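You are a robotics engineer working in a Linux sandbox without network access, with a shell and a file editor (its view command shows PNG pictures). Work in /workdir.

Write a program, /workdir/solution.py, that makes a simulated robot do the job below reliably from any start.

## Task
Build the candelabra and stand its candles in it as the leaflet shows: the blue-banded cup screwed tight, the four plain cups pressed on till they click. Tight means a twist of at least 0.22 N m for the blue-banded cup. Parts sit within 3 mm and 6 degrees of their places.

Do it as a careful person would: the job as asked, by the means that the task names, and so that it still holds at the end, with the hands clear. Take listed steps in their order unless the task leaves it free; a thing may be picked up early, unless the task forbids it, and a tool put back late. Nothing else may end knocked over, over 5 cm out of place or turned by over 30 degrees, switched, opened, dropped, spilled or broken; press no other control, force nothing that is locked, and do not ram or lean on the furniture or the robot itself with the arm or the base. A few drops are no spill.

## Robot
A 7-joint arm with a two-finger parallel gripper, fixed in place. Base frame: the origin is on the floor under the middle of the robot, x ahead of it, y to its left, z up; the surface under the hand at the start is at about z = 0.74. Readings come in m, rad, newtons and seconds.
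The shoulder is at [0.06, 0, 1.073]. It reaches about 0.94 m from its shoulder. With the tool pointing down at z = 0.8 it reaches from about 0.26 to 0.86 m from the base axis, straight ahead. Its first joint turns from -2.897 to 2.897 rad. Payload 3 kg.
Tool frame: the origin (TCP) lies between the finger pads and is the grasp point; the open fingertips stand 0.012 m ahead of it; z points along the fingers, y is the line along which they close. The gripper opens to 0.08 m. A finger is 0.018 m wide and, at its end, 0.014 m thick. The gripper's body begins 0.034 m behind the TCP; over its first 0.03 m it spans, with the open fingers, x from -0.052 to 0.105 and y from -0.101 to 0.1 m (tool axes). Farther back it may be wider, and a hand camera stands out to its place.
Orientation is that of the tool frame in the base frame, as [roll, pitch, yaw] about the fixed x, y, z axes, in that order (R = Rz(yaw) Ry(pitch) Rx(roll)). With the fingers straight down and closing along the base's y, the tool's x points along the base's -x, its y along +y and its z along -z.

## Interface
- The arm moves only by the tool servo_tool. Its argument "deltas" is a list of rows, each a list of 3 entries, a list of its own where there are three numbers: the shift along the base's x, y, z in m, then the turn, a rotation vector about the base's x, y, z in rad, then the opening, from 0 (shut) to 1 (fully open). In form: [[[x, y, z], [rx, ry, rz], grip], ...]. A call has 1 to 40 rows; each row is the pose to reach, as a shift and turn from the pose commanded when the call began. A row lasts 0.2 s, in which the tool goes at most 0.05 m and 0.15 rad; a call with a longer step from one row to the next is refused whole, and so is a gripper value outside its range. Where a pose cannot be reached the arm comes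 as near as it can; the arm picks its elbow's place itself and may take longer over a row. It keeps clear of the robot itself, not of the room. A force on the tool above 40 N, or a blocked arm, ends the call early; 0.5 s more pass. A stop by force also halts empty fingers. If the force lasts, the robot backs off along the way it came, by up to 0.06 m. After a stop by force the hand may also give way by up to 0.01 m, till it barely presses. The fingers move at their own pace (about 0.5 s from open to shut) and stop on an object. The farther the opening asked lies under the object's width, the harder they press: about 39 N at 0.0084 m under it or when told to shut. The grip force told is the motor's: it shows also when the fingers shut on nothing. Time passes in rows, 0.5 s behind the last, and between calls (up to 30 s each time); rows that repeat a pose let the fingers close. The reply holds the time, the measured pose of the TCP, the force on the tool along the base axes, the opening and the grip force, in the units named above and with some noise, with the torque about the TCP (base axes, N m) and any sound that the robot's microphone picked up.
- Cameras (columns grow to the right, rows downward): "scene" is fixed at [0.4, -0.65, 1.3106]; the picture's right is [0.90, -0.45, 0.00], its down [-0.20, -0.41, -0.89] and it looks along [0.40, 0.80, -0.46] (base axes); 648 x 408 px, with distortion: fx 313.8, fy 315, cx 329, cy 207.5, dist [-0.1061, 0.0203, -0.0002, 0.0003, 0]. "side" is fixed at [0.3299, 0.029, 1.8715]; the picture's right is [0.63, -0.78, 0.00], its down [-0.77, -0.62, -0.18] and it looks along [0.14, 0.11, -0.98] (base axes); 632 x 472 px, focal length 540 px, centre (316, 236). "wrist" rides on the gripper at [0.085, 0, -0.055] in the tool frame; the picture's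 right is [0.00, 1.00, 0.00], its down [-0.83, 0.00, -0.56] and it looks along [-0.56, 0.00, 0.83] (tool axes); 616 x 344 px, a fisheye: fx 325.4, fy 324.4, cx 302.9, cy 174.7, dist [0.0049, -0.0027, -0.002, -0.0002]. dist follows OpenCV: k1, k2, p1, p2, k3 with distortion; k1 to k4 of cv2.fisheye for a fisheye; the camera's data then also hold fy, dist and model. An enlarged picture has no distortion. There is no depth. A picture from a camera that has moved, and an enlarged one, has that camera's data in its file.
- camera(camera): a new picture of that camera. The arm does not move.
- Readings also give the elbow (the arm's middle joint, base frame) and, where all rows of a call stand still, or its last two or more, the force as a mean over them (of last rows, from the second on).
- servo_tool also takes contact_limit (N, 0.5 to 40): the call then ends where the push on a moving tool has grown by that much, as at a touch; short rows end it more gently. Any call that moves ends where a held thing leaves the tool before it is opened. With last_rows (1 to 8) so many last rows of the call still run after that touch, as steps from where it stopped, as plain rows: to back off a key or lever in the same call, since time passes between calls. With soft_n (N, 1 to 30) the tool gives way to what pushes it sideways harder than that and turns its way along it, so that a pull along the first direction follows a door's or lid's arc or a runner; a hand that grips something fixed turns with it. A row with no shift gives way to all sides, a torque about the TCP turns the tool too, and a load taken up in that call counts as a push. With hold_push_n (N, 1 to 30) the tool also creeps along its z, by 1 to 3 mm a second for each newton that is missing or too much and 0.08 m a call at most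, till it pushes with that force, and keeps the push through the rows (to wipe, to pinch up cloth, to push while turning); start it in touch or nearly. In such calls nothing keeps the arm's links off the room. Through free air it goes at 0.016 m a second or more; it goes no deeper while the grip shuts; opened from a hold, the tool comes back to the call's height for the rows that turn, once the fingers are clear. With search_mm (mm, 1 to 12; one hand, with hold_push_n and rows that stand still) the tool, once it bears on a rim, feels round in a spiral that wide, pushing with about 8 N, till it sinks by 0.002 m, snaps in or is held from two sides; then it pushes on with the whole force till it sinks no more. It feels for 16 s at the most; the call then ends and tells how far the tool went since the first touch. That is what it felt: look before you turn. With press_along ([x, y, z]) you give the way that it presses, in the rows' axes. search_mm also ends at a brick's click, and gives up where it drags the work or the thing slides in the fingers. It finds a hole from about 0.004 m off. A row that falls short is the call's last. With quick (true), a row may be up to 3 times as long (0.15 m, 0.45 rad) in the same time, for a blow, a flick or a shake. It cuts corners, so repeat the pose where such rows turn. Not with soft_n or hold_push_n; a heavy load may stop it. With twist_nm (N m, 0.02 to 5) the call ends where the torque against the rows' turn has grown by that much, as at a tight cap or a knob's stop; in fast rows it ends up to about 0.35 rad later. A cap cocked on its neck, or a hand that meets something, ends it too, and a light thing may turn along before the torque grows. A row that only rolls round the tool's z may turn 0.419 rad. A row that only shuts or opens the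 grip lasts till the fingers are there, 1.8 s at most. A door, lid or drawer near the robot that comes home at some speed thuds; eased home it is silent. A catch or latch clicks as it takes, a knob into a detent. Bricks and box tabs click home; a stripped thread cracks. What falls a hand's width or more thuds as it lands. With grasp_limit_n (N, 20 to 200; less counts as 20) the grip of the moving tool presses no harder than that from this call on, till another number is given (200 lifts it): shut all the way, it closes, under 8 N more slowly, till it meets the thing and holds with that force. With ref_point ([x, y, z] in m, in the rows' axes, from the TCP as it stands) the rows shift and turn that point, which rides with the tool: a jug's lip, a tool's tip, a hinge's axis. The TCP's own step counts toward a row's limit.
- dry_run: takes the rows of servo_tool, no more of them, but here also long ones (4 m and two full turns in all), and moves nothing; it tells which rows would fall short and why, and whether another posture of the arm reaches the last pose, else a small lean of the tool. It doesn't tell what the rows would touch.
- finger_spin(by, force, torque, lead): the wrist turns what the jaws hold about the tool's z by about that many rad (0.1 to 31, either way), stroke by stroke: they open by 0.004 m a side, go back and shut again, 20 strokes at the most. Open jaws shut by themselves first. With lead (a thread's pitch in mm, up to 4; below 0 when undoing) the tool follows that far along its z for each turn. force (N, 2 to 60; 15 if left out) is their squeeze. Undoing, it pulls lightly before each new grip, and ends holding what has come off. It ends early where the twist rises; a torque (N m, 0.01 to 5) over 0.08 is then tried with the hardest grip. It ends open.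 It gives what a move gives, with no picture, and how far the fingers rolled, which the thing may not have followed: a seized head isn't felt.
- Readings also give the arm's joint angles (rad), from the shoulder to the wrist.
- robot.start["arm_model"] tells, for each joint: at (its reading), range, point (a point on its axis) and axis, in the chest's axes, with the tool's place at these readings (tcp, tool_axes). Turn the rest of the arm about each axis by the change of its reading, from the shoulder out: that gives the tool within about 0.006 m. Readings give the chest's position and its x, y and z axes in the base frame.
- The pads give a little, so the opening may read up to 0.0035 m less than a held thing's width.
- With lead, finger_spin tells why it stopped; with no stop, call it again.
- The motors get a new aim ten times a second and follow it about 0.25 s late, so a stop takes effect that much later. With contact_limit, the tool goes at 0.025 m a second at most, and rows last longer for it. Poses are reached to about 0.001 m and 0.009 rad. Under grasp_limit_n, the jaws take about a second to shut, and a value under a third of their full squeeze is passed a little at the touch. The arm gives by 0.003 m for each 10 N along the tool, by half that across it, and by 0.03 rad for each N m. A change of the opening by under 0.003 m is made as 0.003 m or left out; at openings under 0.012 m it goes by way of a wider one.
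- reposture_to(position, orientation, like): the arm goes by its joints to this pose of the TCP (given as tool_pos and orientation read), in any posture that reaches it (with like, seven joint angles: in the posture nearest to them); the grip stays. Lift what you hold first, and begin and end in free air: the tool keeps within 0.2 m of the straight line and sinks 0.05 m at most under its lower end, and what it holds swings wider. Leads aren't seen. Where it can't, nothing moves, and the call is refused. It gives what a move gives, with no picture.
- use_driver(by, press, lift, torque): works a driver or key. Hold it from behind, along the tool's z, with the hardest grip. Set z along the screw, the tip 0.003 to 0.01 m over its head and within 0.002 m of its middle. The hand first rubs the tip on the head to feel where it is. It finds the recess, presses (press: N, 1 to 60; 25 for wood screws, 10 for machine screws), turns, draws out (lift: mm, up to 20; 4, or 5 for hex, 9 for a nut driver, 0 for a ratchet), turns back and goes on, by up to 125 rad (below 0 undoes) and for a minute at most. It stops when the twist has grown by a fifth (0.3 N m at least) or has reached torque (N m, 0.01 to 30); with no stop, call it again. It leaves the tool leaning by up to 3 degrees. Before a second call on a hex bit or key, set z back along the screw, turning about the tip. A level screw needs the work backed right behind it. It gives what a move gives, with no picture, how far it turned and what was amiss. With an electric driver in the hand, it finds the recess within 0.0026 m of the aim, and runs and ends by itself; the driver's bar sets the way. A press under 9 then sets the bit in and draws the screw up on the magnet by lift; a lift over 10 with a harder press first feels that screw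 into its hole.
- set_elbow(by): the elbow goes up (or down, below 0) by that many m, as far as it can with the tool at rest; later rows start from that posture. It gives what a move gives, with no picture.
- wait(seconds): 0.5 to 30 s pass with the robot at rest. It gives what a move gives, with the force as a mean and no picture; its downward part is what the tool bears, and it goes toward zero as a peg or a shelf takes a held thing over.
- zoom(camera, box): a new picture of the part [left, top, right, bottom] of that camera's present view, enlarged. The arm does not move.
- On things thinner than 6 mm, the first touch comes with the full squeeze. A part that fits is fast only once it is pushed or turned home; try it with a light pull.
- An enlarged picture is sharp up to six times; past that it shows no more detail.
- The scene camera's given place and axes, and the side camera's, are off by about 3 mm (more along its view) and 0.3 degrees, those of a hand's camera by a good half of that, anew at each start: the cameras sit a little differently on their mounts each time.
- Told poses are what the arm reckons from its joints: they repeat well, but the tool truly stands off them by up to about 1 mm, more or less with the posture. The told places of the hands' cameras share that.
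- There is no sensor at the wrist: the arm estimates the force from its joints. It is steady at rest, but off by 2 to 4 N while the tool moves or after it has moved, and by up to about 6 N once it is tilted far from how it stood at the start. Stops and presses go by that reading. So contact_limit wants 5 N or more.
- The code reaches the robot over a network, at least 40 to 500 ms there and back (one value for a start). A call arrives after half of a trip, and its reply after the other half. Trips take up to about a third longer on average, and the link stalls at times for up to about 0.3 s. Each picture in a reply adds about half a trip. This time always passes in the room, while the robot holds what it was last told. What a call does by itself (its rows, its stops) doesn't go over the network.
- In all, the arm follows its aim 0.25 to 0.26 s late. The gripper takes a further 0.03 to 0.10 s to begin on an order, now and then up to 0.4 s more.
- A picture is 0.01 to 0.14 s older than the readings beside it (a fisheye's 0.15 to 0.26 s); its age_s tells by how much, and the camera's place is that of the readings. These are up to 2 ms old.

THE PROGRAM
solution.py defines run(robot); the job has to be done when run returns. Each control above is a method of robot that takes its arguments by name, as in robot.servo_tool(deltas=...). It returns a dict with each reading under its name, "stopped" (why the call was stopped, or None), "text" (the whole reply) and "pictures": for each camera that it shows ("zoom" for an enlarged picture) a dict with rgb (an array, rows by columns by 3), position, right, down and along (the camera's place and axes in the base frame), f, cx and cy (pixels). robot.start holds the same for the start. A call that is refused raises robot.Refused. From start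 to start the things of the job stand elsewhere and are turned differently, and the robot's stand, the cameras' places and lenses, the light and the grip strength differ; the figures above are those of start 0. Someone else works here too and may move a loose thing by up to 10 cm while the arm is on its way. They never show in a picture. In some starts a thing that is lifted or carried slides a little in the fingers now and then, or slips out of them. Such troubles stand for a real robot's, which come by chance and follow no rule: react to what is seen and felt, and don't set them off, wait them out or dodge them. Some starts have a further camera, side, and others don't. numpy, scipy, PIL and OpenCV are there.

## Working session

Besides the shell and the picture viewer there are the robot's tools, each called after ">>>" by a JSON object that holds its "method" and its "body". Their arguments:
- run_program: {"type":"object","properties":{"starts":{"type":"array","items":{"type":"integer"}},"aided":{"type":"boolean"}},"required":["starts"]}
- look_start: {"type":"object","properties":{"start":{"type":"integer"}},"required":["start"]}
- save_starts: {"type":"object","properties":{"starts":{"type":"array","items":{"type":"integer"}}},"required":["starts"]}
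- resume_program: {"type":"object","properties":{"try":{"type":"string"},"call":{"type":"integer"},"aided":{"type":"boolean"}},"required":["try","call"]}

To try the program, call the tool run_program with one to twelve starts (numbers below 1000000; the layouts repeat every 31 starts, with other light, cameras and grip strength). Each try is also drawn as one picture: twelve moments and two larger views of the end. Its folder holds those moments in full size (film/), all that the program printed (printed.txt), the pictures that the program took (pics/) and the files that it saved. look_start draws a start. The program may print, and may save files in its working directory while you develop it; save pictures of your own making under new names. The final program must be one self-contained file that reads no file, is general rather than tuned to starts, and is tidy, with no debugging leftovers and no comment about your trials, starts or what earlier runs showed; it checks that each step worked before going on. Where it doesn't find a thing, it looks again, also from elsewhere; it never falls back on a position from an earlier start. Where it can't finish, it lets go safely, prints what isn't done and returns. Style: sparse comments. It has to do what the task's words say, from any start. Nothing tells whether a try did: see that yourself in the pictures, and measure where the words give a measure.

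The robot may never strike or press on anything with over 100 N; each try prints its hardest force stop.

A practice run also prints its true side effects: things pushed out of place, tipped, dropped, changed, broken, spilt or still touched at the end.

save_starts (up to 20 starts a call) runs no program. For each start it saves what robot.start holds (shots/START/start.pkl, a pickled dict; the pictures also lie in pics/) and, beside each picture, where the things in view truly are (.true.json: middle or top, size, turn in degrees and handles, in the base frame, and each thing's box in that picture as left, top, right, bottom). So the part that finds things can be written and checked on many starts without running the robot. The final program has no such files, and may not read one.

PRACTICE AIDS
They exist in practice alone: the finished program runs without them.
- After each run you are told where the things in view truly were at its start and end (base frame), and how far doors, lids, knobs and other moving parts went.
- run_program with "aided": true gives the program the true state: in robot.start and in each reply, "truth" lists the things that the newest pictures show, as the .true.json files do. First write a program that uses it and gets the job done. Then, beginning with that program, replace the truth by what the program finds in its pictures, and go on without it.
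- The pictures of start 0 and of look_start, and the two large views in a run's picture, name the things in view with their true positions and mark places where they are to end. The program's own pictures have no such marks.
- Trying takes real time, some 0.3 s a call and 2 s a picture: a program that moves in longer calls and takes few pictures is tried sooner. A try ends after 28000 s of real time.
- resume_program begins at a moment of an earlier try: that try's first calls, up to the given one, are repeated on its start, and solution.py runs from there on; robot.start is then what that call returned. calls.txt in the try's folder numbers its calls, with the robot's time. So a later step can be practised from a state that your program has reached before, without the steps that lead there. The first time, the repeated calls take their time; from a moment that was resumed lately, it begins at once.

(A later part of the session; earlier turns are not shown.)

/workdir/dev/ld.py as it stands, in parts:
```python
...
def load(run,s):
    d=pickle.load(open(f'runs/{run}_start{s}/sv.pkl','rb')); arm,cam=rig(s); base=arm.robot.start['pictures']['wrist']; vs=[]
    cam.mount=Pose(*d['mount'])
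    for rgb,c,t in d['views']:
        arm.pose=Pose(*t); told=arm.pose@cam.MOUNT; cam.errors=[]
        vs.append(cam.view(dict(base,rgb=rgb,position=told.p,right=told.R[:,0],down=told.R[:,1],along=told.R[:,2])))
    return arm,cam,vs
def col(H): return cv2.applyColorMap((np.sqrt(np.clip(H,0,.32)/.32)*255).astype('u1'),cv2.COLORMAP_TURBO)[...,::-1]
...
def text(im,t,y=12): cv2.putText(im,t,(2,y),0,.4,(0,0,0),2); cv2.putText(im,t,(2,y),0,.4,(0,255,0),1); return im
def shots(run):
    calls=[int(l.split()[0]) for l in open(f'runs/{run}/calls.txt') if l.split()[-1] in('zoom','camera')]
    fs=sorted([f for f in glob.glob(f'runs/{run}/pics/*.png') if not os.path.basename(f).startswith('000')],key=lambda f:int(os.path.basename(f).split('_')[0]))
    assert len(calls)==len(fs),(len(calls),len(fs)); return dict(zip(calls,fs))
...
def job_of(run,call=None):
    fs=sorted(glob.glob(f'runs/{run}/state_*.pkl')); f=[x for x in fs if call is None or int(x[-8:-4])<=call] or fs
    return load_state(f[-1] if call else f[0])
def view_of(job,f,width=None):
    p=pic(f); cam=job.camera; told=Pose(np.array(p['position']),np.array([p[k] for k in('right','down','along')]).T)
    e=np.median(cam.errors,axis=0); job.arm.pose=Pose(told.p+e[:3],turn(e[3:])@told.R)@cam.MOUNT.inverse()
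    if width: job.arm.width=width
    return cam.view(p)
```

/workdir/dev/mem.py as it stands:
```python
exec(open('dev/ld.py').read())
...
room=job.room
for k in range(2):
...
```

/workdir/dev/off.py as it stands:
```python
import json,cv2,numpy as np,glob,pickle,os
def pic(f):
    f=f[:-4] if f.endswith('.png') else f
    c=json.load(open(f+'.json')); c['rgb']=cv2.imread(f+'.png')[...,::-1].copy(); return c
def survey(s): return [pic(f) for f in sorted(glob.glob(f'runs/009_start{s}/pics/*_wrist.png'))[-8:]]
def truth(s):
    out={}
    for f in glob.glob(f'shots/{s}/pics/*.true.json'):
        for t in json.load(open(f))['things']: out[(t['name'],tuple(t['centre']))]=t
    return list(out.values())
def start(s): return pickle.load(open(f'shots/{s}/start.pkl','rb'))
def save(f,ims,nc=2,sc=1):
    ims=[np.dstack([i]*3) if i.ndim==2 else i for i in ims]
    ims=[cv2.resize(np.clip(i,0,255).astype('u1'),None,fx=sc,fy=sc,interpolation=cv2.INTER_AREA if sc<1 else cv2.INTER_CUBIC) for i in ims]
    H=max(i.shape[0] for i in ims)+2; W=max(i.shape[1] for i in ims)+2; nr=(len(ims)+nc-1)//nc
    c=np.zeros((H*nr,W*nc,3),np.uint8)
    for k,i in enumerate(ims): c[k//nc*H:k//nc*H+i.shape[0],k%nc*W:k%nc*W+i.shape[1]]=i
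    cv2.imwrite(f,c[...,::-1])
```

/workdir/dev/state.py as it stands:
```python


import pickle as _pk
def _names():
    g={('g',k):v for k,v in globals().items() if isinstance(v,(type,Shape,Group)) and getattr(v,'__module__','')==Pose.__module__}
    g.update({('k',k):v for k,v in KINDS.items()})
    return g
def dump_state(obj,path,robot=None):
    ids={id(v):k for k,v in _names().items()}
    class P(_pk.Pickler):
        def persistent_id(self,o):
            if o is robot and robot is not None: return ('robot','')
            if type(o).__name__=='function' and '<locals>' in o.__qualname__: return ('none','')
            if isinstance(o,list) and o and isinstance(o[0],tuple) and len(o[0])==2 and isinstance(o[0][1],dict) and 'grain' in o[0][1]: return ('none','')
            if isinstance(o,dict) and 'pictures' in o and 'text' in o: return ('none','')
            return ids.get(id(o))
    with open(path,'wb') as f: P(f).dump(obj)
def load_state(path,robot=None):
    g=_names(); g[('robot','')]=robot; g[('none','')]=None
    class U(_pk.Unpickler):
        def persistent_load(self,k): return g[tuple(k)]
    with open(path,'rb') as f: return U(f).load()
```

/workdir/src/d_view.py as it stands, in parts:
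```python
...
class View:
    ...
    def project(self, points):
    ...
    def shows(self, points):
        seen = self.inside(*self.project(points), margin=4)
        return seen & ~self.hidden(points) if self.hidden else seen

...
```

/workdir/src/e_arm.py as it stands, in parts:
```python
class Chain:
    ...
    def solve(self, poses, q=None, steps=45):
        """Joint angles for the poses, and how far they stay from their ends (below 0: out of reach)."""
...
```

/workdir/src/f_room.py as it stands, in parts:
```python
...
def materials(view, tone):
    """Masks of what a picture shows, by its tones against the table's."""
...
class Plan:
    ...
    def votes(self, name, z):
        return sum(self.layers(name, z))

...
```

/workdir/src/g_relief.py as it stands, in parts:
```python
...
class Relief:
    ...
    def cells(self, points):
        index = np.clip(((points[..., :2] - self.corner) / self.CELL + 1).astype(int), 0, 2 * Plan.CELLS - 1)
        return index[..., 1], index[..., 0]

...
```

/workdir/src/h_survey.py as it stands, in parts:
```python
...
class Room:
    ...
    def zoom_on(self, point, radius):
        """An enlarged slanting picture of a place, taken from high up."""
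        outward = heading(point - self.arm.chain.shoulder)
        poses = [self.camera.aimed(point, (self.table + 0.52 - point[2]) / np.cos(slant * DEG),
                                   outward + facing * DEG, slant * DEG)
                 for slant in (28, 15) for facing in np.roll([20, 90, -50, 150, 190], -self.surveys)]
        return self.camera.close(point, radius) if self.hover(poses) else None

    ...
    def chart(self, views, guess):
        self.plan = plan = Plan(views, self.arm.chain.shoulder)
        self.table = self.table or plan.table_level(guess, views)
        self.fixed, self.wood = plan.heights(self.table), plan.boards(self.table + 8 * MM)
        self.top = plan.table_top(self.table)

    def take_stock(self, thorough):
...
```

```bash
cd /workdir && cat dev/odd.py dev/ld.py dev/dbg.py dev/mem.py dev/lg.sh dev/ed.py; ls runs | tail -20; nproc; free -m
```

```text
exec(open('dev/ld.py').read())
from itertools import product
def pinches(part):
    surface, found = part.surface[::3], []
    for facing, pitch, roll in product(range(0, 360, 15), (0, 15, -15, 30, -30), (0, 15, -15, 28, -28)):
        R = tool_axes(facing * DEG, pitch * DEG) @ turn([roll * DEG, 0, 0])
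        for share, higher in product((0.12, 0.4, 0.65, 0.85), (0, 3, 6)):
            pose = Pose(part.pose.along(share * part.kind.model.height) - R[:, 2] * (Hand.PAD + higher * MM), R)
            points = pose.local(surface)
            points = points[(np.abs(points[:, 0]) < 9 * MM) & (points[:, 2] < 9.5 * MM)]
            y = points[:, 1]
            ends = [points[y < y.min() + 0.6 * MM].mean(0), points[y > y.max() - 0.6 * MM].mean(0)]
            skew = np.arccos(unit(ends[1] - ends[0])[1])
            if skew < 28 * DEG:
                pose = pose.shifted(R[:, 1] * (y.min() + y.max()) / 2)
                off = np.linalg.norm(np.cross(pose.local(part.centre), [0, 1, 0]))
                found.append(Grip(pose, np.ptp(y) + 8 * MM, pose.inverse() @ part.pose, higher + 20 * skew + 400 * off + (abs(pitch) + abs(roll)) / 8))
    return found
ims=[]
for spec in sys.argv[1:]:
    run,call,x,y=spec.split(','); job=job_of(run,int(call)); room,hand=job.room,job.hand
    p=min(room.loose,key=lambda p:apart(p.pose.p,[float(x)/1e3,float(y)/1e3])); t=time.time()
    G=pinches(p); t1=time.time(); rel=room.relief(p); R=rel.risks([g.pose for g in G],[g.opening for g in G]); C=R+[g.cost for g in G]
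    print('==',spec,len(G),'free',(R<50).sum(),'%.1fs %.1fs'%(t1-t,time.time()-t1))
    for k,i in enumerate(np.argsort(C+100*(R>=50))[[0,1,8]]):
        g=G[i]; im=col(np.maximum(rel.top,0)).copy(); H=g.pose.point(hand_points(round(g.opening/MM))); c=rel.cells(H); bad=H[:,2]<rel.maps[0][c]
        im[rel.cells(p.surface)]=(200,200,200); low=H[:,2]<.775; im[c[0][low],c[1][low]]=(255,255,255); im[c[0][bad],c[1][bad]]=(255,0,255)
        q=job.arm.chain.solve([g.pose])[0]; print('  risk %.0f cost %.0f w%.0f f%.0f t%.0f r%.0f z%.0f'%(R[i],g.cost,g.opening*1e3,heading(-g.pose.R[:,0])/DEG,np.arcsin(-g.pose.R[2,0])/DEG,np.arcsin(g.pose.R[2,1])/DEG,g.pose.p[2]*1e3-740),'hand',rel.within(H),'arm',rel.arm_within(q)[:,0])
        r,kk=rel.cells(p.centre)
        if k!=1: ims.append(cv2.resize(im[r-50:r+50,kk-50:kk+50][::-1],None,fx=3,fy=3,interpolation=0))
save('pics/t.png',ims,4)
class Refused(Exception): pass
import sys,time; sys.path.insert(0,'dev')
from off import *
exec(''.join(open(f).read() for f in sorted(glob.glob('src/*.py'))))
np.set_printoptions(precision=2,suppress=True,linewidth=170)
def rig(s):
    class Rb: start=start(s); Refused=ValueError
    arm=Arm(Rb); return arm,Camera(arm)
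def load(run,s):
    d=pickle.load(open(f'runs/{run}_start{s}/sv.pkl','rb')); arm,cam=rig(s); base=arm.robot.start['pictures']['wrist']; vs=[]
    cam.mount=Pose(*d['mount'])
    for rgb,c,t in d['views']:
        arm.pose=Pose(*t); told=arm.pose@cam.MOUNT; cam.errors=[]
        vs.append(cam.view(dict(base,rgb=rgb,position=told.p,right=told.R[:,0],down=told.R[:,1],along=told.R[:,2])))
    return arm,cam,vs
def col(H): return cv2.applyColorMap((np.sqrt(np.clip(H,0,.32)/.32)*255).astype('u1'),cv2.COLORMAP_TURBO)[...,::-1]
def replay(run,s):
    arm,cam=rig(s); fs=sorted(glob.glob(f'runs/{run}_start{s}/pics/*.png'))
    def view(f):
        p=pic(f); told=Pose(np.array(p['position']),np.array([p[k] for k in('right','down','along')]).T)
        arm.pose=told@cam.MOUNT.inverse(); cam.errors=[]; return cam.view(p)
    zs=[f for f in fs if 'zoom' in f]; ws=[f for f in fs if 'wrist' in f][1:]
    it=iter(zs[:2]); cam.close=lambda *a:view(next(it)); cam.calibrate()
    return arm,cam,[view(f) for f in ws],[view(f) for f in zs[2:]]
def overlay(v,model,pose,sc=1,im=None,c=(255,0,0)):
    im=cv2.resize(np.clip(v.rgb,0,255).astype('u1'),None,fx=sc,fy=sc) if im is None else im
    X=v.outline(model,pose,1.5*MM)[0]
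    for a,b in zip(*v.project(X)): cv2.circle(im,(int((a+.5)*sc),int((b+.5)*sc)),0,c,-1)
    return im
def text(im,t,y=12): cv2.putText(im,t,(2,y),0,.4,(0,0,0),2); cv2.putText(im,t,(2,y),0,.4,(0,255,0),1); return im
def shots(run):
    calls=[int(l.split()[0]) for l in open(f'runs/{run}/calls.txt') if l.split()[-1] in('zoom','camera')]
    fs=sorted([f for f in glob.glob(f'runs/{run}/pics/*.png') if not os.path.basename(f).startswith('000')],key=lambda f:int(os.path.basename(f).split('_')[0]))
    assert len(calls)==len(fs),(len(calls),len(fs)); return dict(zip(calls,fs))
exec(open('dev/state.py').read())
def job_of(run,call=None):
    fs=sorted(glob.glob(f'runs/{run}/state_*.pkl')); f=[x for x in fs if call is None or int(x[-8:-4])<=call] or fs
    return load_state(f[-1] if call else f[0])
def view_of(job,f,width=None):
    p=pic(f); cam=job.camera; told=Pose(np.array(p['position']),np.array([p[k] for k in('right','down','along')]).T)
    e=np.median(cam.errors,axis=0); job.arm.pose=Pose(told.p+e[:3],turn(e[3:])@told.R)@cam.MOUNT.inverse()
    if width: job.arm.width=width
    return cam.view(p)


exec(open('/workdir/dev/state.py').read())
import os,time,traceback
_run=run
def run(robot):
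    global refine
    np.set_printoptions(precision=1,suppress=True,linewidth=200)
    T0=time.time(); LOG=open('log.txt','w'); S=dict(n=0,t=0,k=0,truth=[]); os.makedirs('fits',exist_ok=True)
    def log(*a): print('[%d t%.0f]'%(S['n'],S['t']),*a,file=LOG,flush=True)
    class Proxy:
        start=robot.start; Refused=robot.Refused
        def __getattr__(s,name):
            def call(**k):
                S['n']+=1
                try: r=getattr(robot,name)(**k)
                except robot.Refused as e: log('REFUSED',name,str(e)[:200]); raise
                S['t']=r.get('time',S['t']); S['truth']=r.get('truth') or S['truth']
                odd=[l for l in r['text'].split('\n') if not l.startswith(('stops so far','hardest press','joints allow','time','tool_pos','orient','contact_f','torque','width','grip_f','joint a','elbow','chest','mean f','truth')) and l.strip()]
                if name not in('camera','zoom') and (r['stopped'] or odd or 'hold_push_n' in k): log('  <%s>'%name,' | '.join(odd).replace("the force on the tool changed by as much as was asked; the commanded pose now lies on the row's line, as far along as the tool got",'touch')[:260],'F',np.array(r['contact_force']),'z%.1f w%.1f'%(r['tool_pos'][2]*1e3-740,r['width']*1e3),np.array(r['joint angles']) if name=='finger_spin' or 'reach' in r['text'] or 'leant' in r['text'] else '')
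                return r
            return call
    proxy=Proxy()
    def P(p): return '(%.1f %.1f %.1f) lean %.1f@%.0f'%(*(p.p*1e3-[0,0,740]),p.lean/DEG,heading(p.axis)/DEG)
    def H(p): return '(%.1f %.1f %.1f) f%.0f t%.0f'%(*(p.p*1e3-[0,0,740]),heading(-p.R[:,0])/DEG,np.arcsin(-p.R[2,0])/DEG)
    def snap(tag,view,model,pose,score):
        k=400/max(view.rgb.shape[:2]); im=cv2.resize(np.clip(view.rgb,0,255).astype('u1'),None,fx=k,fy=k,interpolation=cv2.INTER_AREA)
        for a,b in zip(*view.project(view.outline(model,pose,1.2*MM)[0])): cv2.circle(im,(int((a+.5)*k),int((b+.5)*k)),0,(255,0,0),-1)
        cv2.putText(im,'%d %s %.2f'%(S['n'],tag,score),(3,16),0,.55,(0,0,0),3); cv2.putText(im,'%d %s %.2f'%(S['n'],tag,score),(3,16),0,.55,(0,255,0),1)
        cv2.imwrite('fits/%04d_%s.jpg'%(S['n'],tag),im[...,::-1])
    fits=[]; r0=refine
    def refine(views,model,pose,*a):
        m=r0(views,model,pose,*a); fits.append((m.score,views[0],model,m.pose)); del fits[:-12]; return m
    def wrap_(cls,name,before=None,after=None,fit=False):
        f=getattr(cls,name)
        def g(self,*a,**k):
            pre=before(self,*a) if before else None
            if fit: fits.clear()
            try: r=f(self,*a,**k)
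            except Exception as e:
                if fit and fits: b=max(fits,key=lambda x:x[0]); snap(name+'FAIL',*b[1:],b[0]); log(name,'failed; best %.2f'%b[0])
                raise
            b=None
            if fit and fits:
                b=max([x for x in fits if x[1] is fits[-1][1]],key=lambda x:x[0]); snap(name,*b[1:],b[0])
            if after: after(self,r,pre,b and b[0],*a)
            return r
        g.__name__=name; setattr(cls,name,g)
    wrap_(Hand,'sight',lambda s,part,*a:part.pose,lambda s,r,pre,sc,part,*a:log('sight',part.kind.name,'%.2f'%(sc or 0),r and P(r),r and (r.p-pre.p)*1e3),True)
    wrap_(Hand,'review',lambda s:s.hold,lambda s,r,pre,sc:log('review %.2f'%sc,'d',(s.hold.p-pre.p)*1e3,'turn',np.cross(pre.axis,s.hold.axis)/DEG,'w%.1f'%(s.arm.width*1e3)),True)
    wrap_(Job,'find_seat',lambda s,slot,*a:s.seat(slot),lambda s,r,pre,sc,slot,*a:log('seat %.2f'%sc,P(s.seat(slot)),(s.seat(slot).p-pre.p)*1e3),True)
    wrap_(Room,'find_again',None,lambda s,r,pre,sc,lost:log('find_again',r,r and P(s.loose[-1].pose)),True)
    wrap_(Job,'follow_foot',lambda s:s.foot.pose,lambda s,r,pre,sc:log('follow_foot',sc,(s.foot.pose.p-pre.p)*1e3),True)
    wrap_(Hand,'grasp',None,lambda s,r,pre,sc,part,*a:log('GRASP',part.kind.name,H(s.arm.pose),'w%.1f %.0fN'%(s.arm.width*1e3,s.arm.reply['grip_force']),'q',s.arm.q))
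    wrap_(Hand,'release',lambda s,*a:log('RELEASE',H(s.arm.pose),'part',P(s.arm.pose@s.hold),'w%.1f'%(s.arm.width*1e3),'q',s.arm.q))
    wrap_(Job,'lower',lambda s,slot:log('lower from',P(s.arm.pose@s.hand.hold)),lambda s,r,pre,sc,slot:log('lowered',r,'%.1f'%(s.above_seat(slot)*1e3),P(s.arm.pose@s.hand.hold),'F',np.array(s.arm.reply['contact_force'])))
    def surveyed(s,*a):
        from collections import Counter
        log('SURVEY table %.4f'%s.table,dict(Counter(p.kind.name for p in s.loose)),'cpu %.0f'%time.process_time())
        for p in s.loose:
            if 'cup' in p.kind.name: log('   ',p.kind.name,P(p.pose))
        im=cv2.applyColorMap((np.sqrt(np.clip(s.fixed,0,.32)/.32)*255).astype('u1'),cv2.COLORMAP_TURBO); im[(s.fixed==0)&s.top]=110
        for p in s.loose+s.built: im[s.plan.cells(p.surface)]=255
        cv2.imwrite('fits/%04d_map.png'%S['n'],im[100:500,120:520][::-1])
    wrap_(Room,'survey',None,surveyed)
    def check(s,r,pre,sc,step,*a):
        log('== done',step.__name__,*a,'table %.1f'%(s.room.table*1e3) if not a else '','real %.0f cpu %.0f'%(time.time()-T0,time.process_time())); dump_state(s,'state_%04d.pkl'%S['n'],proxy)
    wrap_(Job,'persist',None,check)
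    wrap_(Arm,'fingers',None,lambda s,r,pre,sc,o:o==0 and log('shut w%.1f'%(s.width*1e3)))
    def recover(s,*a): log('RECOVER',a,'w%.1f'%(s.arm.width*1e3),H(s.arm.pose))
    def sunk(s,r,pre,sc,relief,goal):
        S['pred']=s.arm.q
        if not r:
            q,sl=s.arm.chain.solve([goal],s.arm.q,7); pl=s.arm.chain.solve([goal])[0]; log('TWISTED',bool(s.part),s.arm.q,q[0],pl[0],'%.2f'%sl[0],relief.arm_within(q)[:,0],relief.arm_within(pl)[:,0])
    wrap_(Hand,'can_sink',None,sunk)
    def travelled(s,r,pre,sc,goal,*a):
        ch=s.arm.chain; b=lambda q:ch.balls(q)[0,2]; q=s.arm.q[None]
        d=np.linalg.norm(b(q)-b(ch.solve([goal],S.get('pred',q[0]),7)[0]))*1e3; e=np.linalg.norm(b(q)-b(ch.solve([goal])[0]))*1e3
        if min(d,e)>15: log('hub off predicted %.0f planned %.0f'%(d,e),s.arm.q)
    wrap_(Hand,'travel',None,travelled)
    wrap_(Job,'recover',recover)
    wrap_(Job,'follow_arms',lambda s:s.placed[BRANCH_SLOT].pose,lambda s,r,pre,sc:log('follow_arms %.1f'%(heading(pre.R.T@s.placed[BRANCH_SLOT].pose.R[:,0])/DEG)))
    import builtins
    def pr(*a):
        if isinstance(a[-1],Exception) and not isinstance(a[-1],Trouble): log(traceback.format_exc())
        log('PRINT',*a); builtins.print('[%d]'%S['n'],*a)
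    globals()['print_']=pr
    try:
        how=open('/workdir/dev/resume.txt').read().split()
        if how:
            job=load_state(how[0],proxy); S['n']=int(how[0][-8:-4]); job.arm.note(proxy.wait(seconds=.5)); job.arm.opening=job.arm.width
            if len(how)>1: exec(open(how[1]).read(),dict(globals(),**locals()))
            else: resume(job)
        else: _run(proxy)
    except Exception as e:
        log(traceback.format_exc()); builtins.print('STOP',S['n'],repr(e),traceback.format_exc().split('\n')[-5:-2])
def prepare(job):
    job.faults=(Trouble,job.arm.robot.Refused,ValueError,IndexError)
    n=len(job.done)+(len(job.done)<19 and job.placed.get(LEAFLET[len(job.done)]) is not None); job.done=LEAFLET[:n]; return n
def resume(job):
    n=prepare(job)
    if not n: job.persist(job.make_room)
    for slot in LEAFLET[n:]: job.persist(job.fit,slot); job.done.append(slot)
    job.persist(job.look_over); job.leave()
exec(open('dev/ld.py').read())
import resource
rss('start'); arm,cam=rig(7); run='031_start7'; job=job_of(run); sh=shots(run); rss('job')
room=job.room
for k in range(2):
    vs=[view_of(job,f,.08) for n,f in sh.items() if n<160 and 'wrist' in f]; rss('views %d'%len(vs))
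    t=time.time(); room.chart(vs,.74); rss('chart %.0fs'%(time.time()-t)); del vs
print({k:(v.dtype,v.shape) for k,v in room.plan.sheets[0][1].items()})
#!/bin/sh
# lg.sh RUN from to : log lines by call number
awk -v a=${2:-0} -v b=${3:-99999} '{n=substr($1,2)+0} /^\[/ && n>=a && n<=b' /workdir/runs/$1/log.txt | grep -v "> stops so far: [0-9]*, the hardest at [0-9]* N F " | sed 's/ | hardest press of base, trunk or arm so far: [0-9]* N//; s/stops so far: [0-9]*, the hardest at [0-9]* N | //' | grep -v "hardest press" | grep -v '^\[[0-9]* t[0-9]*\]     ' | cut -c1-${W:-210}
class F:
    def __init__(s,p): s.p='/workdir/'+p; s.s=open(s.p).read()
    def rep(s,a,b):
        assert s.s.count(a)==1,(s.p,s.s.count(a),a); s.s=s.s.replace(a,b); open(s.p,'w').write(s.s); return s
    def cut(s,a,b,new):
        i=s.s.index(a); j=s.s.index(b,i); s.s=s.s[:i]+new+s.s[j:]; open(s.p,'w').write(s.s); return s
025_start3
026_start2
027_start2
028_start2
029_start0
029_start1
029_start2
029_start3
030_start1
030_start3
030_start4
030_start5
031_start10
031_start11
031_start12
031_start4
031_start6
031_start7
031_start8
031_start9
2
               total        used        free      shared  buff/cache   available
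Mem:            3984         335        3536          13         344        3649
Swap:              0           0           0
```

```bash
cd /workdir && cat dev/fake.py dev/why.py dev/at.py; ls runs/031_start11 runs/031_start12; tail -5 runs/031_start11/log.txt | cut -c1-250
```

```text
exec(open('dev/ld.py').read()); exec(open('dev/state.py').read())
class Fake:
    Refused=KeyError
    def __init__(s,st):
        s.start=st; s.ch=Chain(st); s.q=np.array(st['joint angles']); s.w=.08; s.t=0; s.calls=0
        s.pose=Pose(np.array(st['tool_pos']),Rotation.from_euler('xyz',st['orientation']).as_matrix()); s.shut=False
    def reply(s,text=''):
        s.calls+=1
        return {'tool_pos':s.pose.p,'orientation':Rotation.from_matrix(s.pose.R).as_euler('xyz'),'width':s.w,'joint angles':s.q,'stopped':None,'text':text}
    def servo_tool(s,deltas,**o):
        p0=s.pose; last=p0; text='click' if 'hold_push_n' in o else ''
        for d,r,g in deltas:
            p=Pose(p0.p+d,turn(r)@p0.R)
            assert np.linalg.norm(p.p-last.p)<.05 and np.linalg.norm(turn_between(last.R,p.R))<.15
            last=p; s.t+=.2
        for d,r,g in deltas[::-4][::-1]:
            p=Pose(p0.p+d,turn(r)@p0.R); q,sl=s.ch.solve([p],s.q,14); s.q=q[0]
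            if np.linalg.norm(s.ch.forward(q)[0][0]-p.p)>.004: print('   !! unreachable',p.p,s.q)
        s.pose=last; s.w=g*.08 or (s.w if s.shut else girth(s.kind,s.last["g"].hold)); s.shut=not g; return s.reply(text)
    def reposture_to(s,position,orientation,like):
        print('{repost}',end=' '); s.pose=Pose(np.array(position),Rotation.from_euler('xyz',orientation).as_matrix()); s.q=np.array(like)
    def wait(s,seconds): return s.reply()
    def finger_spin(s,**k): return s.reply('rose to the torque')
for S in map(int,sys.argv[1:]):
    t0=time.time(); rb=Fake(start(S)); job=Job(rb); room=load_state(f'dev/cache/room_{S}.pkl'); room.arm,room.camera=job.arm,job.camera
    job.room=job.hand.room=room; hand=job.hand
    job.foot=[p for p in room.loose if p.kind.name=='foot'][0]; room.loose.remove(job.foot); room.built=[job.foot]
    job.arm.rise_to(1.15)
    hand.sight=lambda part,*a:part.pose; hand.review=lambda:None; job.camera.close=lambda *a:None
    locate=lambda v,m,poses,*a:Match(poses[0],1)
    def desc(p): return '(%d,%d,%d) f%d t%d'%(*(p.p*1e3-[0,0,740]),heading(-p.R[:,0])/DEG,np.arcsin(-p.R[2,0])/DEG)
    g0=hand.grasp; r0=hand.release; b0=hand.best_grip; p0=job.placing; last={}
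    def bg(*a): last['g']=b0(*a); return last['g']
    def grasp(part,*a):
        rb.span=None; rb.kind=part.kind; rb.last=last; g0(part,*a); print('%-7s lean%3d'%(part.kind.name[:7],part.pose.lean/DEG),desc(job.arm.pose),'c%.0f'%last['g'].cost,end=' -> ')
    def release(*a): print(desc(job.arm.pose),'[%.0fs]'%(time.time()-t0)); return r0(*a)
    hand.grasp=grasp; hand.release=release; hand.best_grip=bg
    c0=Relief.crowding; t1=hand.travel; cs=[]
    def crowding(self,*a): cs.append(c0(self,*a)); return cs[-1]
    def travel(goal,*a):
        cs.clear(); t1(goal,*a)
        if min(cs,default=1): print('{crowd %d}'%min(cs,default=-1),end=' ')
    Relief.crowding=crowding; hand.travel=travel
    print('== start',S)
    try:
        job.make_room(0)
        for slot in LEAFLET: job.fit(slot,0); job.done.append(slot)
    except Trouble as e: print('TROUBLE',e)
    Relief.crowding=c0
    print('sim %.0f calls %d'%(rb.t,rb.calls))
    if os.environ.get('DBG'):
        ims=[]
        for p in room.loose:
            if p.kind.name.endswith('cup'):
                G=grips(p,ANY_TILT); rel=room.relief(p); R=rel.risks([g.pose for g in G],[g.opening for g in G]); print(p.kind.name,p.pose.p,p.pose.axis); print(R.reshape(-1,3).round().T)
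                for i in np.argsort(R)[:4]:
                    g=G[i]; im=col(np.maximum(rel.top,0)).copy(); H=g.pose.point(hand_points(round(g.opening/MM))); c=rel.cells(H); bad=H[:,2]<rel.maps[0][c]
                    im[rel.cells(p.surface)]=(200,200,200); low=H[:,2]<.775; im[c[0][low],c[1][low]]=(255,255,255); im[c[0][bad],c[1][bad]]=(255,0,0)
                    r,k=rel.cells(p.centre); ims.append(cv2.resize(im[r-65:r+65,k-65:k+65][::-1],None,fx=3,fy=3,interpolation=0))
        if ims: save('pics/plan.png',ims,4)
exec(open('dev/ld.py').read())
ims=[]
for spec in sys.argv[1:]:
    run,call,x,y=spec.split(','); job=job_of(run,int(call)); room,hand=job.room,job.hand
    p=min(room.loose,key=lambda p:apart(p.pose.p,[float(x)/1e3,float(y)/1e3])); print('==',spec,p.kind.name,'reach %.3f'%apart(p.centre,job.arm.chain.shoulder))
    G=grips(p,ANY_TILT+(30,)); rel=room.relief(p); R=rel.risks([g.pose for g in G],[g.opening for g in G])
    sl=job.arm.chain.solve([g.pose for g in G])[1]
    print(' '.join('f%.0ft%.0f:%s'%(heading(-G[i].pose.R[:,0])/DEG,np.arcsin(-G[i].pose.R[2,0])/DEG,'/'.join('%.0f'%r for r in R[i:i+3])) for i in range(0,len(G),3) if len(G)<99 or R[i]<200))
    for i in np.argsort(R)[:2]:
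        g=G[i]; im=col(np.maximum(rel.top,0)).copy(); H=g.pose.point(hand_points(round(g.opening/MM))); c=rel.cells(H); bad=H[:,2]<rel.maps[0][c]
        im[rel.cells(p.surface)]=(200,200,200); low=H[:,2]<.775; im[c[0][low],c[1][low]]=(255,255,255); im[c[0][bad],c[1][bad]]=(255,0,255)
        q=job.arm.chain.solve([g.pose])[0]; print('  best',R[i].round(),'hand',rel.within(H),'arm',rel.arm_within(q)[:,0])
        r,k=rel.cells(p.centre); ims.append(cv2.resize(im[r-65:r+65,k-65:k+65][::-1],None,fx=3,fy=3,interpolation=0))
save('pics/t.png',ims,4)
import json
exec(open('dev/ld.py').read())
ims=[]
for spec in sys.argv[1:]:
    run,x,y,k=spec.split(','); job=job_of(run); sh=shots(run); P=np.array([float(x)/1e3,float(y)/1e3,.765]); c=[]
    for n,f in sh.items():
        if 'zoom' not in f or n<10: continue
        p=json.load(open(f[:-4]+'.json')); d=np.linalg.norm(np.cross(P-p['position'],p['along']))
        if d<.035: c.append((n,f))
    print(spec,[n for n,f in c])
    for n,f in c[::max(1,len(c)//int(k))][:int(k)]: ims.append(text(cv2.resize(np.array(pic(f)['rgb'])[...,:3].astype('u1'),(400,400),interpolation=cv2.INTER_AREA),'%s %d'%(run,n)))
save('pics/t.png',ims,4)
runs/031_start11:
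calls.txt
film
film.png
fits
log.txt
pics
printed.txt
solution.py
state_0164.pkl

runs/031_start12:
calls.txt
film
film.png
fits
log.txt
pics
printed.txt
solution.py
state_0176.pkl
state_0190.pkl
state_0223.pkl
state_0242.pkl
state_0267.pkl
state_0285.pkl
state_0303.pkl
state_0326.pkl
state_0347.pkl
state_0366.pkl
state_0385.pkl
state_0404.pkl
state_0441.pkl
state_0491.pkl
state_0541.pkl
[730 t1171] sight stem 0.10 None None
[734 t1183] sight stem 0.12 None None
[734 t1183] PRINT stem in the middle: no stem was found
[734 t1183] RECOVER (6,) w79.9 (558.3 403.1 162.7) f-140 t11
[739 t1191] follow_foot 0.8634259 [0. 0. 0.]
```

```bash
cd /workdir && ls shots | head -30; python - <<'E'
import json,glob
import numpy as np
for s in range(16):
    fs=glob.glob(f'shots/{s}/pics/*.true.json')
    d={}
    for f in fs:
        t=json.load(open(f))
        t=t if isinstance(t,list) else t.get('things',t)
        for o in t:
            d[o['name']]=o
    if s==11: 
        for k,o in d.items(): print(k,{a:b for a,b in o.items() if a not in('name','box')})
    out=[]
    for k,o in d.items():
        p=o.get('middle') or o.get('top')
        r=np.hypot(p[0]-.06,p[1])
        if r>.78 or r<.36: out.append('%s %.2f'%(k,r))
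    print(s,out)
E
```

```text
0
1
10
11
12
13
14
15
2
3
4
5
6
7
8
9Traceback (most recent call last):
  File "<stdin>", line 16, in <module>
TypeError: 'NoneType' object is not subscriptable
```

```bash
cd /workdir && ls runs/031_start11/fits | head; python dev/tile.py pics/t.png 2 shots/11/pics/000_scene.png runs/031_start11/fits/*_map.png 2>&1 | tail -1; cat dev/tile.py
```

```text
0159_map.png
0169_follow_foot.jpg
0251_map.png
0254_sight.jpg
0257_sight.jpg
0260_sight.jpg
0265_follow_foot.jpg
0377_map.png
0380_sight.jpg
0383_sight.jpg
import sys,cv2,numpy as np,os
out=sys.argv[1]; nc=int(sys.argv[2]); fs=sys.argv[3:]
sc=float(os.environ.get('SC',1))
ims=[cv2.imread(f) for f in fs]
ims=[cv2.resize(i,None,fx=sc,fy=sc,interpolation=cv2.INTER_AREA if sc<1 else cv2.INTER_CUBIC) for i in ims]
H=max(i.shape[0] for i in ims); W=max(i.shape[1] for i in ims)
nr=(len(ims)+nc-1)//nc
c=np.zeros((H*nr,W*nc,3),np.uint8)
for k,i in enumerate(ims):
    i=i.copy(); cv2.putText(i,os.path.basename(fs[k])[:-4],(3,14),0,0.5,(0,255,0),1)
    c[k//nc*H:k//nc*H+i.shape[0],k%nc*W:k%nc*W+i.shape[1]]=i
cv2.imwrite(out,c)
```

```bash
cd /workdir && head -c 900 shots/11/pics/000_scene.true.json; echo; python dev/tile.py pics/t.png 2 shots/11/pics/000_scene.png runs/031_start11/fits/0159_map.png
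```

```text
{"time_s": 0.0, "things": [{"name": "candelabra foot", "centre": [0.528, 0.374, 0.834], "size": [0.126, 0.126, 0.189], "yaw": 61.0, "tilt": 0, "foot_top_z": [0.74, 0.929], "box": [182, 172, 219, 230]}, {"name": "china stem", "centre": [0.915, 0.267, 0.775], "size": [0.054, 0.054, 0.07], "yaw": -99.0, "tilt": 0, "foot_top_z": [0.74, 0.81], "box": [306, 176, 321, 197]}, {"name": "brass collar", "centre": [0.334, 0.234, 0.747], "size": [0.032, 0.032, 0.014], "yaw": 180.0, "tilt": 0, "foot_top_z": [0.74, 0.754], "box": [142, 259, 156, 271]}, {"name": "four-armed branch", "centre": [0.605, 0.077, 0.765], "size": [0.2, 0.2, 0.052], "yaw": 104.0, "tilt": 0, "foot_top_z": [0.739, 0.79], "box": [229, 228, 288, 274]}, {"name": "china ball", "centre": [0.443, 0.239, 0.756], "size": [0.037, 0.037, 0.032], "yaw": -165.0, "tilt": 0, "foot_top_z": [0.74, 0.772], "box": [179, 240, 194, 253]}, {"name": "
```

View /workdir/pics/t.png

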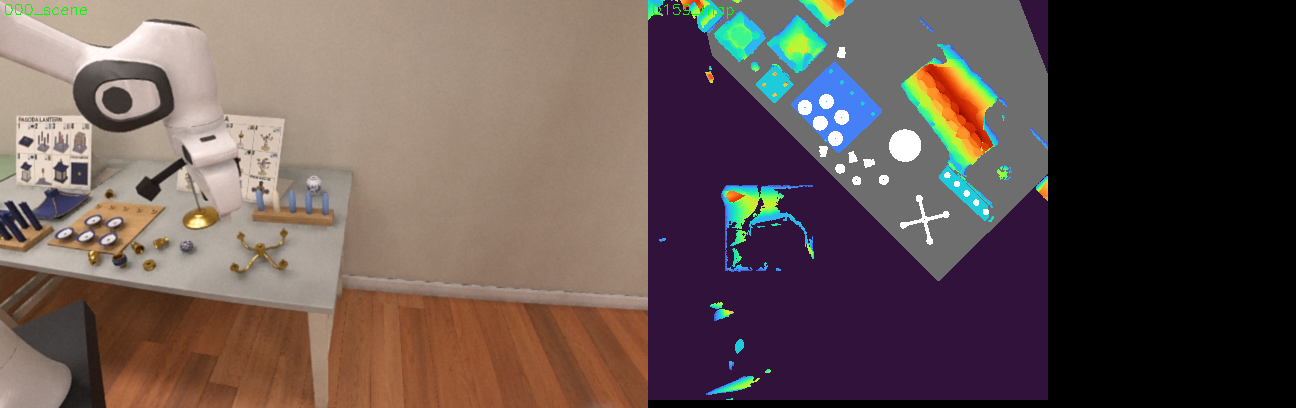

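```bash
cd /workdir && cat > dev/t13.py <<'E'
exec(open('dev/ld.py').read())
run='031_start11'; job=job_of(run); sh=shots(run); room=job.room
vs=[view_of(job,f,.08) for n,f in sh.items() if n<160 and 'wrist' in f]; print(len(vs))
room.chart(vs,.74); plan=room.plan
P=np.array([.915,.267,.775]); r,c=plan.cells(P); ims=[]
def cut(im): return cv2.resize(im[r-25:r+25,c-25:c+25][::-1],None,fx=5,fy=5,interpolation=0)
ims.append(cut(col(room.fixed)))
for name in('seen','ground','plain'):
  for h in (.01,.04):
    ims.append(text(cut(col(plan.votes(name,.74+h)/25)).copy(),name+str(h)))
for v in vs:
    if v.shows(P[None])[0]:
        u,w=map(int,v.project(P)); m=materials(v,plan.tone); im=np.clip(v.rgb,0,255).astype('u1'); im2=im.copy(); im2[m['ground']]=im2[m['ground']]//2
        f=lambda im:cv2.resize(cv2.getRectSubPix(im,(60,60),(u,w)),(250,250),interpolation=0)
        ims+= [f(im2)]
save('pics/t.png',ims,5)
print(room.strangers)
E
python dev/t13.py
```

```text
21
[array([0.92, 0.26, 0.  ]), array([-0.28,  0.88,  0.  ]), array([-0.07,  0.69,  0.  ]), array([-0.25,  0.9 ,  0.  ]), array([0.76, 0.25, 0.  ]), array([-0.05,  0.66,  0.  ]), array([0.05, 0.62, 0.  ]), array([0.  , 0.58, 0.  ]), array([-0.04,  0.62,  0.  ]), array([0.  , 0.66, 0.  ]), array([0.81, 0.2 , 0.  ]), array([0.85, 0.16, 0.  ]), array([-0.28,  0.85,  0.  ]), array([0.88, 0.08, 0.  ]), array([-0.14,  0.95,  0.  ]), array([-0.3,  0.9,  0. ]), array([0.78, 0.23, 0.  ])]
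```

View /workdir/pics/t.png

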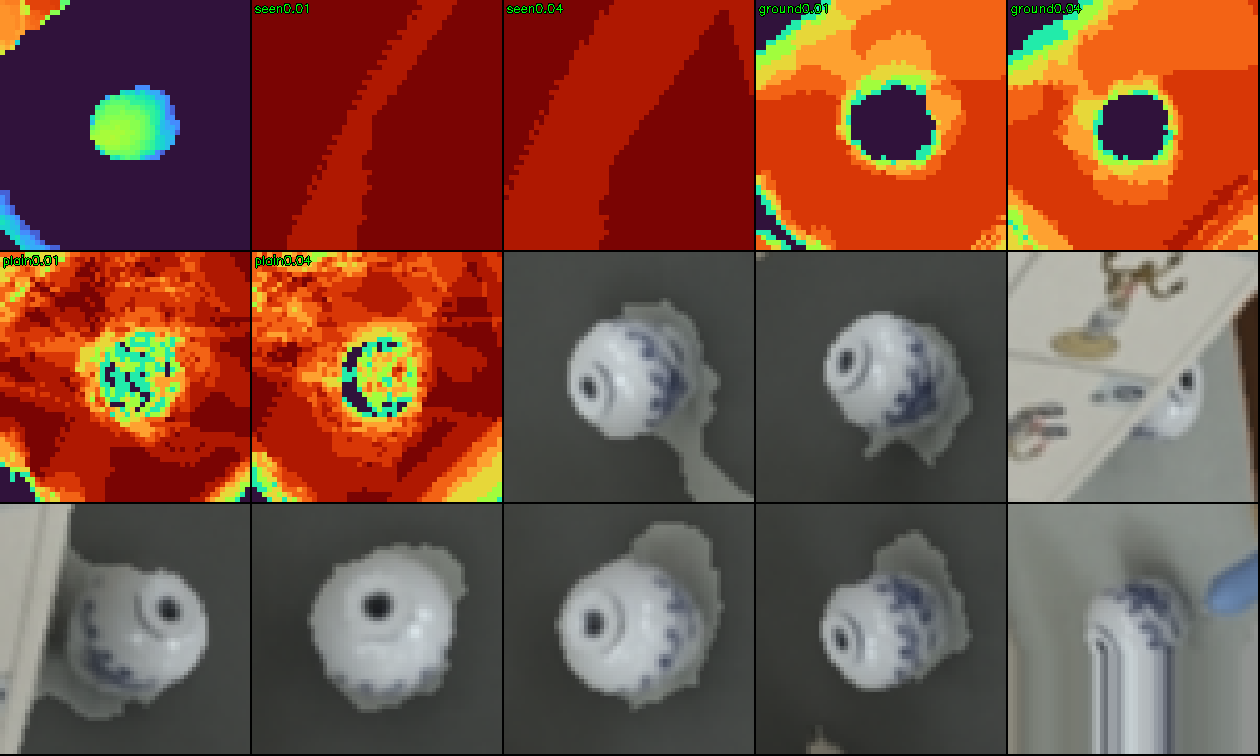

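```bash
cd /workdir && cat > dev/t13.py <<'E'
exec(open('dev/ld.py').read())
run='031_start11'; job=job_of(run); sh=shots(run); room=job.room
vs=[view_of(job,f,.08) for n,f in sh.items() if n<160 and 'wrist' in f]; print(len(vs))
room.chart(vs,.74); plan=room.plan
room.loose=[]; room.built=[]; room.strangers=[]
c0=room.candidates
def cand(place,radius,brass):
    k=c0(place,radius,brass); print(place,radius,[x.name for x in k]); return k
room.candidates=cand; room.identify=lambda *a:None
room.take_stock(False)
E
python dev/t13.py | head -8; grep -n "0.9[0-9]" runs/031_start11/log.txt | head -3; dev/lg.sh 031_start11 0 170 | head -30; python - <<'E'
import json,glob
for f in sorted(glob.glob('/workdir/runs/031_start11/pics/*zoom.json'))[:8]:
    j=json.load(open(f)); p=j['position']; a=j['along']; t=(.775-p[2])/a[2]; print(f[-14:],[round(p[i]+t*a[i],3) for i in range(3)],p)
E
```

```text
21
[0.52 0.38 0.  ] 0.05556977595779922 ['foot']
[0.92 0.26 0.  ] 0.028 ['stem', 'pan']
[0.22 0.55 0.  ] 0.028 ['stem', 'pan']
[0.19 0.46 0.  ] 0.028 ['stem', 'pan']
[0.25 0.4  0.  ] 0.028 ['stem', 'pan']
[0.13 0.53 0.  ] 0.028 ['stem', 'pan']
[0.28 0.49 0.  ] 0.0282842712474619 ['stem', 'pan']
[159 t250] SURVEY table 0.7394 {'foot': 1, 'pan': 5, 'branch': 1, 'blue-banded cup': 1, 'plain cup': 4, 'ball': 1, 'collar': 1, 'blue candle': 4, 'cream candle': 1} cpu 84
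[164 t261] == done get_ready table 740.1 real 363 cpu 85
[164 t261] == done make_room table 740.1 real 367 cpu 87
[164 t261] PRINT stem in the middle: no stem was found
[164 t261] RECOVER (1,) w79.9 (444.7 404.9 291.1) f-20 t1
[169 t272] follow_foot 0.86140454 [0. 0. 0.]
/003_zoom.json [0.699, -0.043, 0.775] [0.4074, -0.0425, 1.2029]
/004_zoom.json [0.699, -0.043, 0.775] [0.4074, -0.0425, 1.2029]
/085_zoom.json [0.532, 0.383, 0.775] [0.3968, 0.1607, 1.2618]
/089_zoom.json [0.131, 0.523, 0.775] [0.1869, 0.2696, 1.2618]
/092_zoom.json [0.213, 0.547, 0.775] [0.2336, 0.2881, 1.2617]
/096_zoom.json [0.19, 0.459, 0.775] [0.2101, 0.1996, 1.2616]
/099_zoom.json [0.249, 0.399, 0.775] [0.2257, 0.1396, 1.2612]
/103_zoom.json [0.277, 0.483, 0.775] [0.2588, 0.2233, 1.262]
```

```bash
cd /workdir && sed -n 84,92p runs/031_start11/calls.txt | cut -c1-200; grep REFUSED runs/031_start*/log.txt | cut -c1-260 | head; cat > dev/t13.py <<'E'
exec(open('dev/ld.py').read())
run='031_start11'; job=job_of(run); room=job.room
def hover(poses):
    q,sl=room.arm.chain.solve(poses); print(sl); print(q); print([p.p for p in poses]); return False
room.hover=hover
room.zoom_on(np.array([.92,.26,.765]),.05)
E
python dev/t13.py
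```

```text
84 100.0 s zoom
85 105.9 s reposture_to
86 107.0 s wait
87 107.0 s zoom
88 110.8 s reposture_to
89 111.9 s wait
90 112.0 s zoom
91 118.9 s reposture_to
92 120.0 s wait
[-1. -1. -1. -1. -1. -1. -1. -1. -1. -1.]
[[-0.27  1.73 -0.98  0.65 -2.41  2.59 -3.65]
 [ 0.49  1.62  0.14  0.65 -0.01  3.12  1.1 ]
 [ 0.19  1.73 -0.41  0.65 -2.32  2.29 -3.65]
 [ 0.15  1.73  0.58  0.65  2.32  2.67 -0.34]
 [ 0.23  0.95 -0.03  0.65 -0.02  2.09 -0.45]
 [-0.01  1.69 -1.41  1.15 -2.21  2.85 -3.5 ]
 [ 0.62  1.73  0.33  0.65  1.83  2.44  2.08]
 [ 0.2   1.73 -0.22  0.65 -0.04  3.12 -2.78]
 [ 0.32  1.7   0.06  0.65 -0.    2.97 -3.3 ]
 [-0.73  1.73 -1.36  0.65 -2.59  2.57 -3.65]]
[array([0.97, 0.08, 1.2 ]), array([0.76, 0.36, 1.2 ]), array([1.1 , 0.22, 1.2 ]), array([1.08, 0.34, 1.2 ]), array([0.77, 0.15, 1.2 ]), array([0.94, 0.19, 1.18]), array([0.86, 0.3 , 1.18]), array([0.99, 0.25, 1.18]), array([0.98, 0.29, 1.18]), array([0.86, 0.22, 1.18])]
```

```bash
cd /workdir && python - <<'E'
import json,glob
import numpy as np
for s in range(16):
    d={}
    for f in glob.glob(f'shots/{s}/pics/*.true.json'):
        for o in json.load(open(f))['things']: d[o['name']]=o
    out=[]
    for k,o in d.items():
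        p=o.get('centre')
        if not p: continue
        r=np.hypot(p[0]-.06,p[1]); a=np.degrees(np.arctan2(p[1],p[0]-.06))
        if r>.76 or r<.30 or a>105 or a<-40: out.append('%s %.2f@%d'%(k[:14],r,a))
    f=d['candelabra foot']['centre']
    print(s,'foot %.2f'%np.hypot(f[0]-.06,f[1]),out)
E
```

```text
0 foot 0.50 ['brass collar 0.27@37']
1 foot 0.49 []
2 foot 0.65 []
3 foot 0.56 ['china stem 0.81@19']
4 foot 0.63 []
5 foot 0.64 ['china stem 0.72@-47', 'brass collar 0.76@-12', 'blue taper can 0.76@-21', 'cream taper ca 0.78@-25']
6 foot 0.71 []
7 foot 0.56 []
8 foot 0.56 []
9 foot 0.38 []
10 foot 0.61 []
11 foot 0.60 ['china stem 0.90@17']
12 foot 0.61 ['china stem 0.80@15']
13 foot 0.65 []
14 foot 0.50 []
15 foot 0.62 []
```

```bash
cd /workdir && python dev/at.py 031_start12,84,682,2 031_start7,597,399,2 031_start10,170,825,2 031_start6,478,592,2
```

```text
031_start12,84,682,2 [99]
031_start7,597,399,2 [102, 710, 830, 929, 944, 1049, 1136, 1241, 1280, 1365]
031_start10,170,825,2 [117]
031_start6,478,592,2 [108, 196, 324]
```

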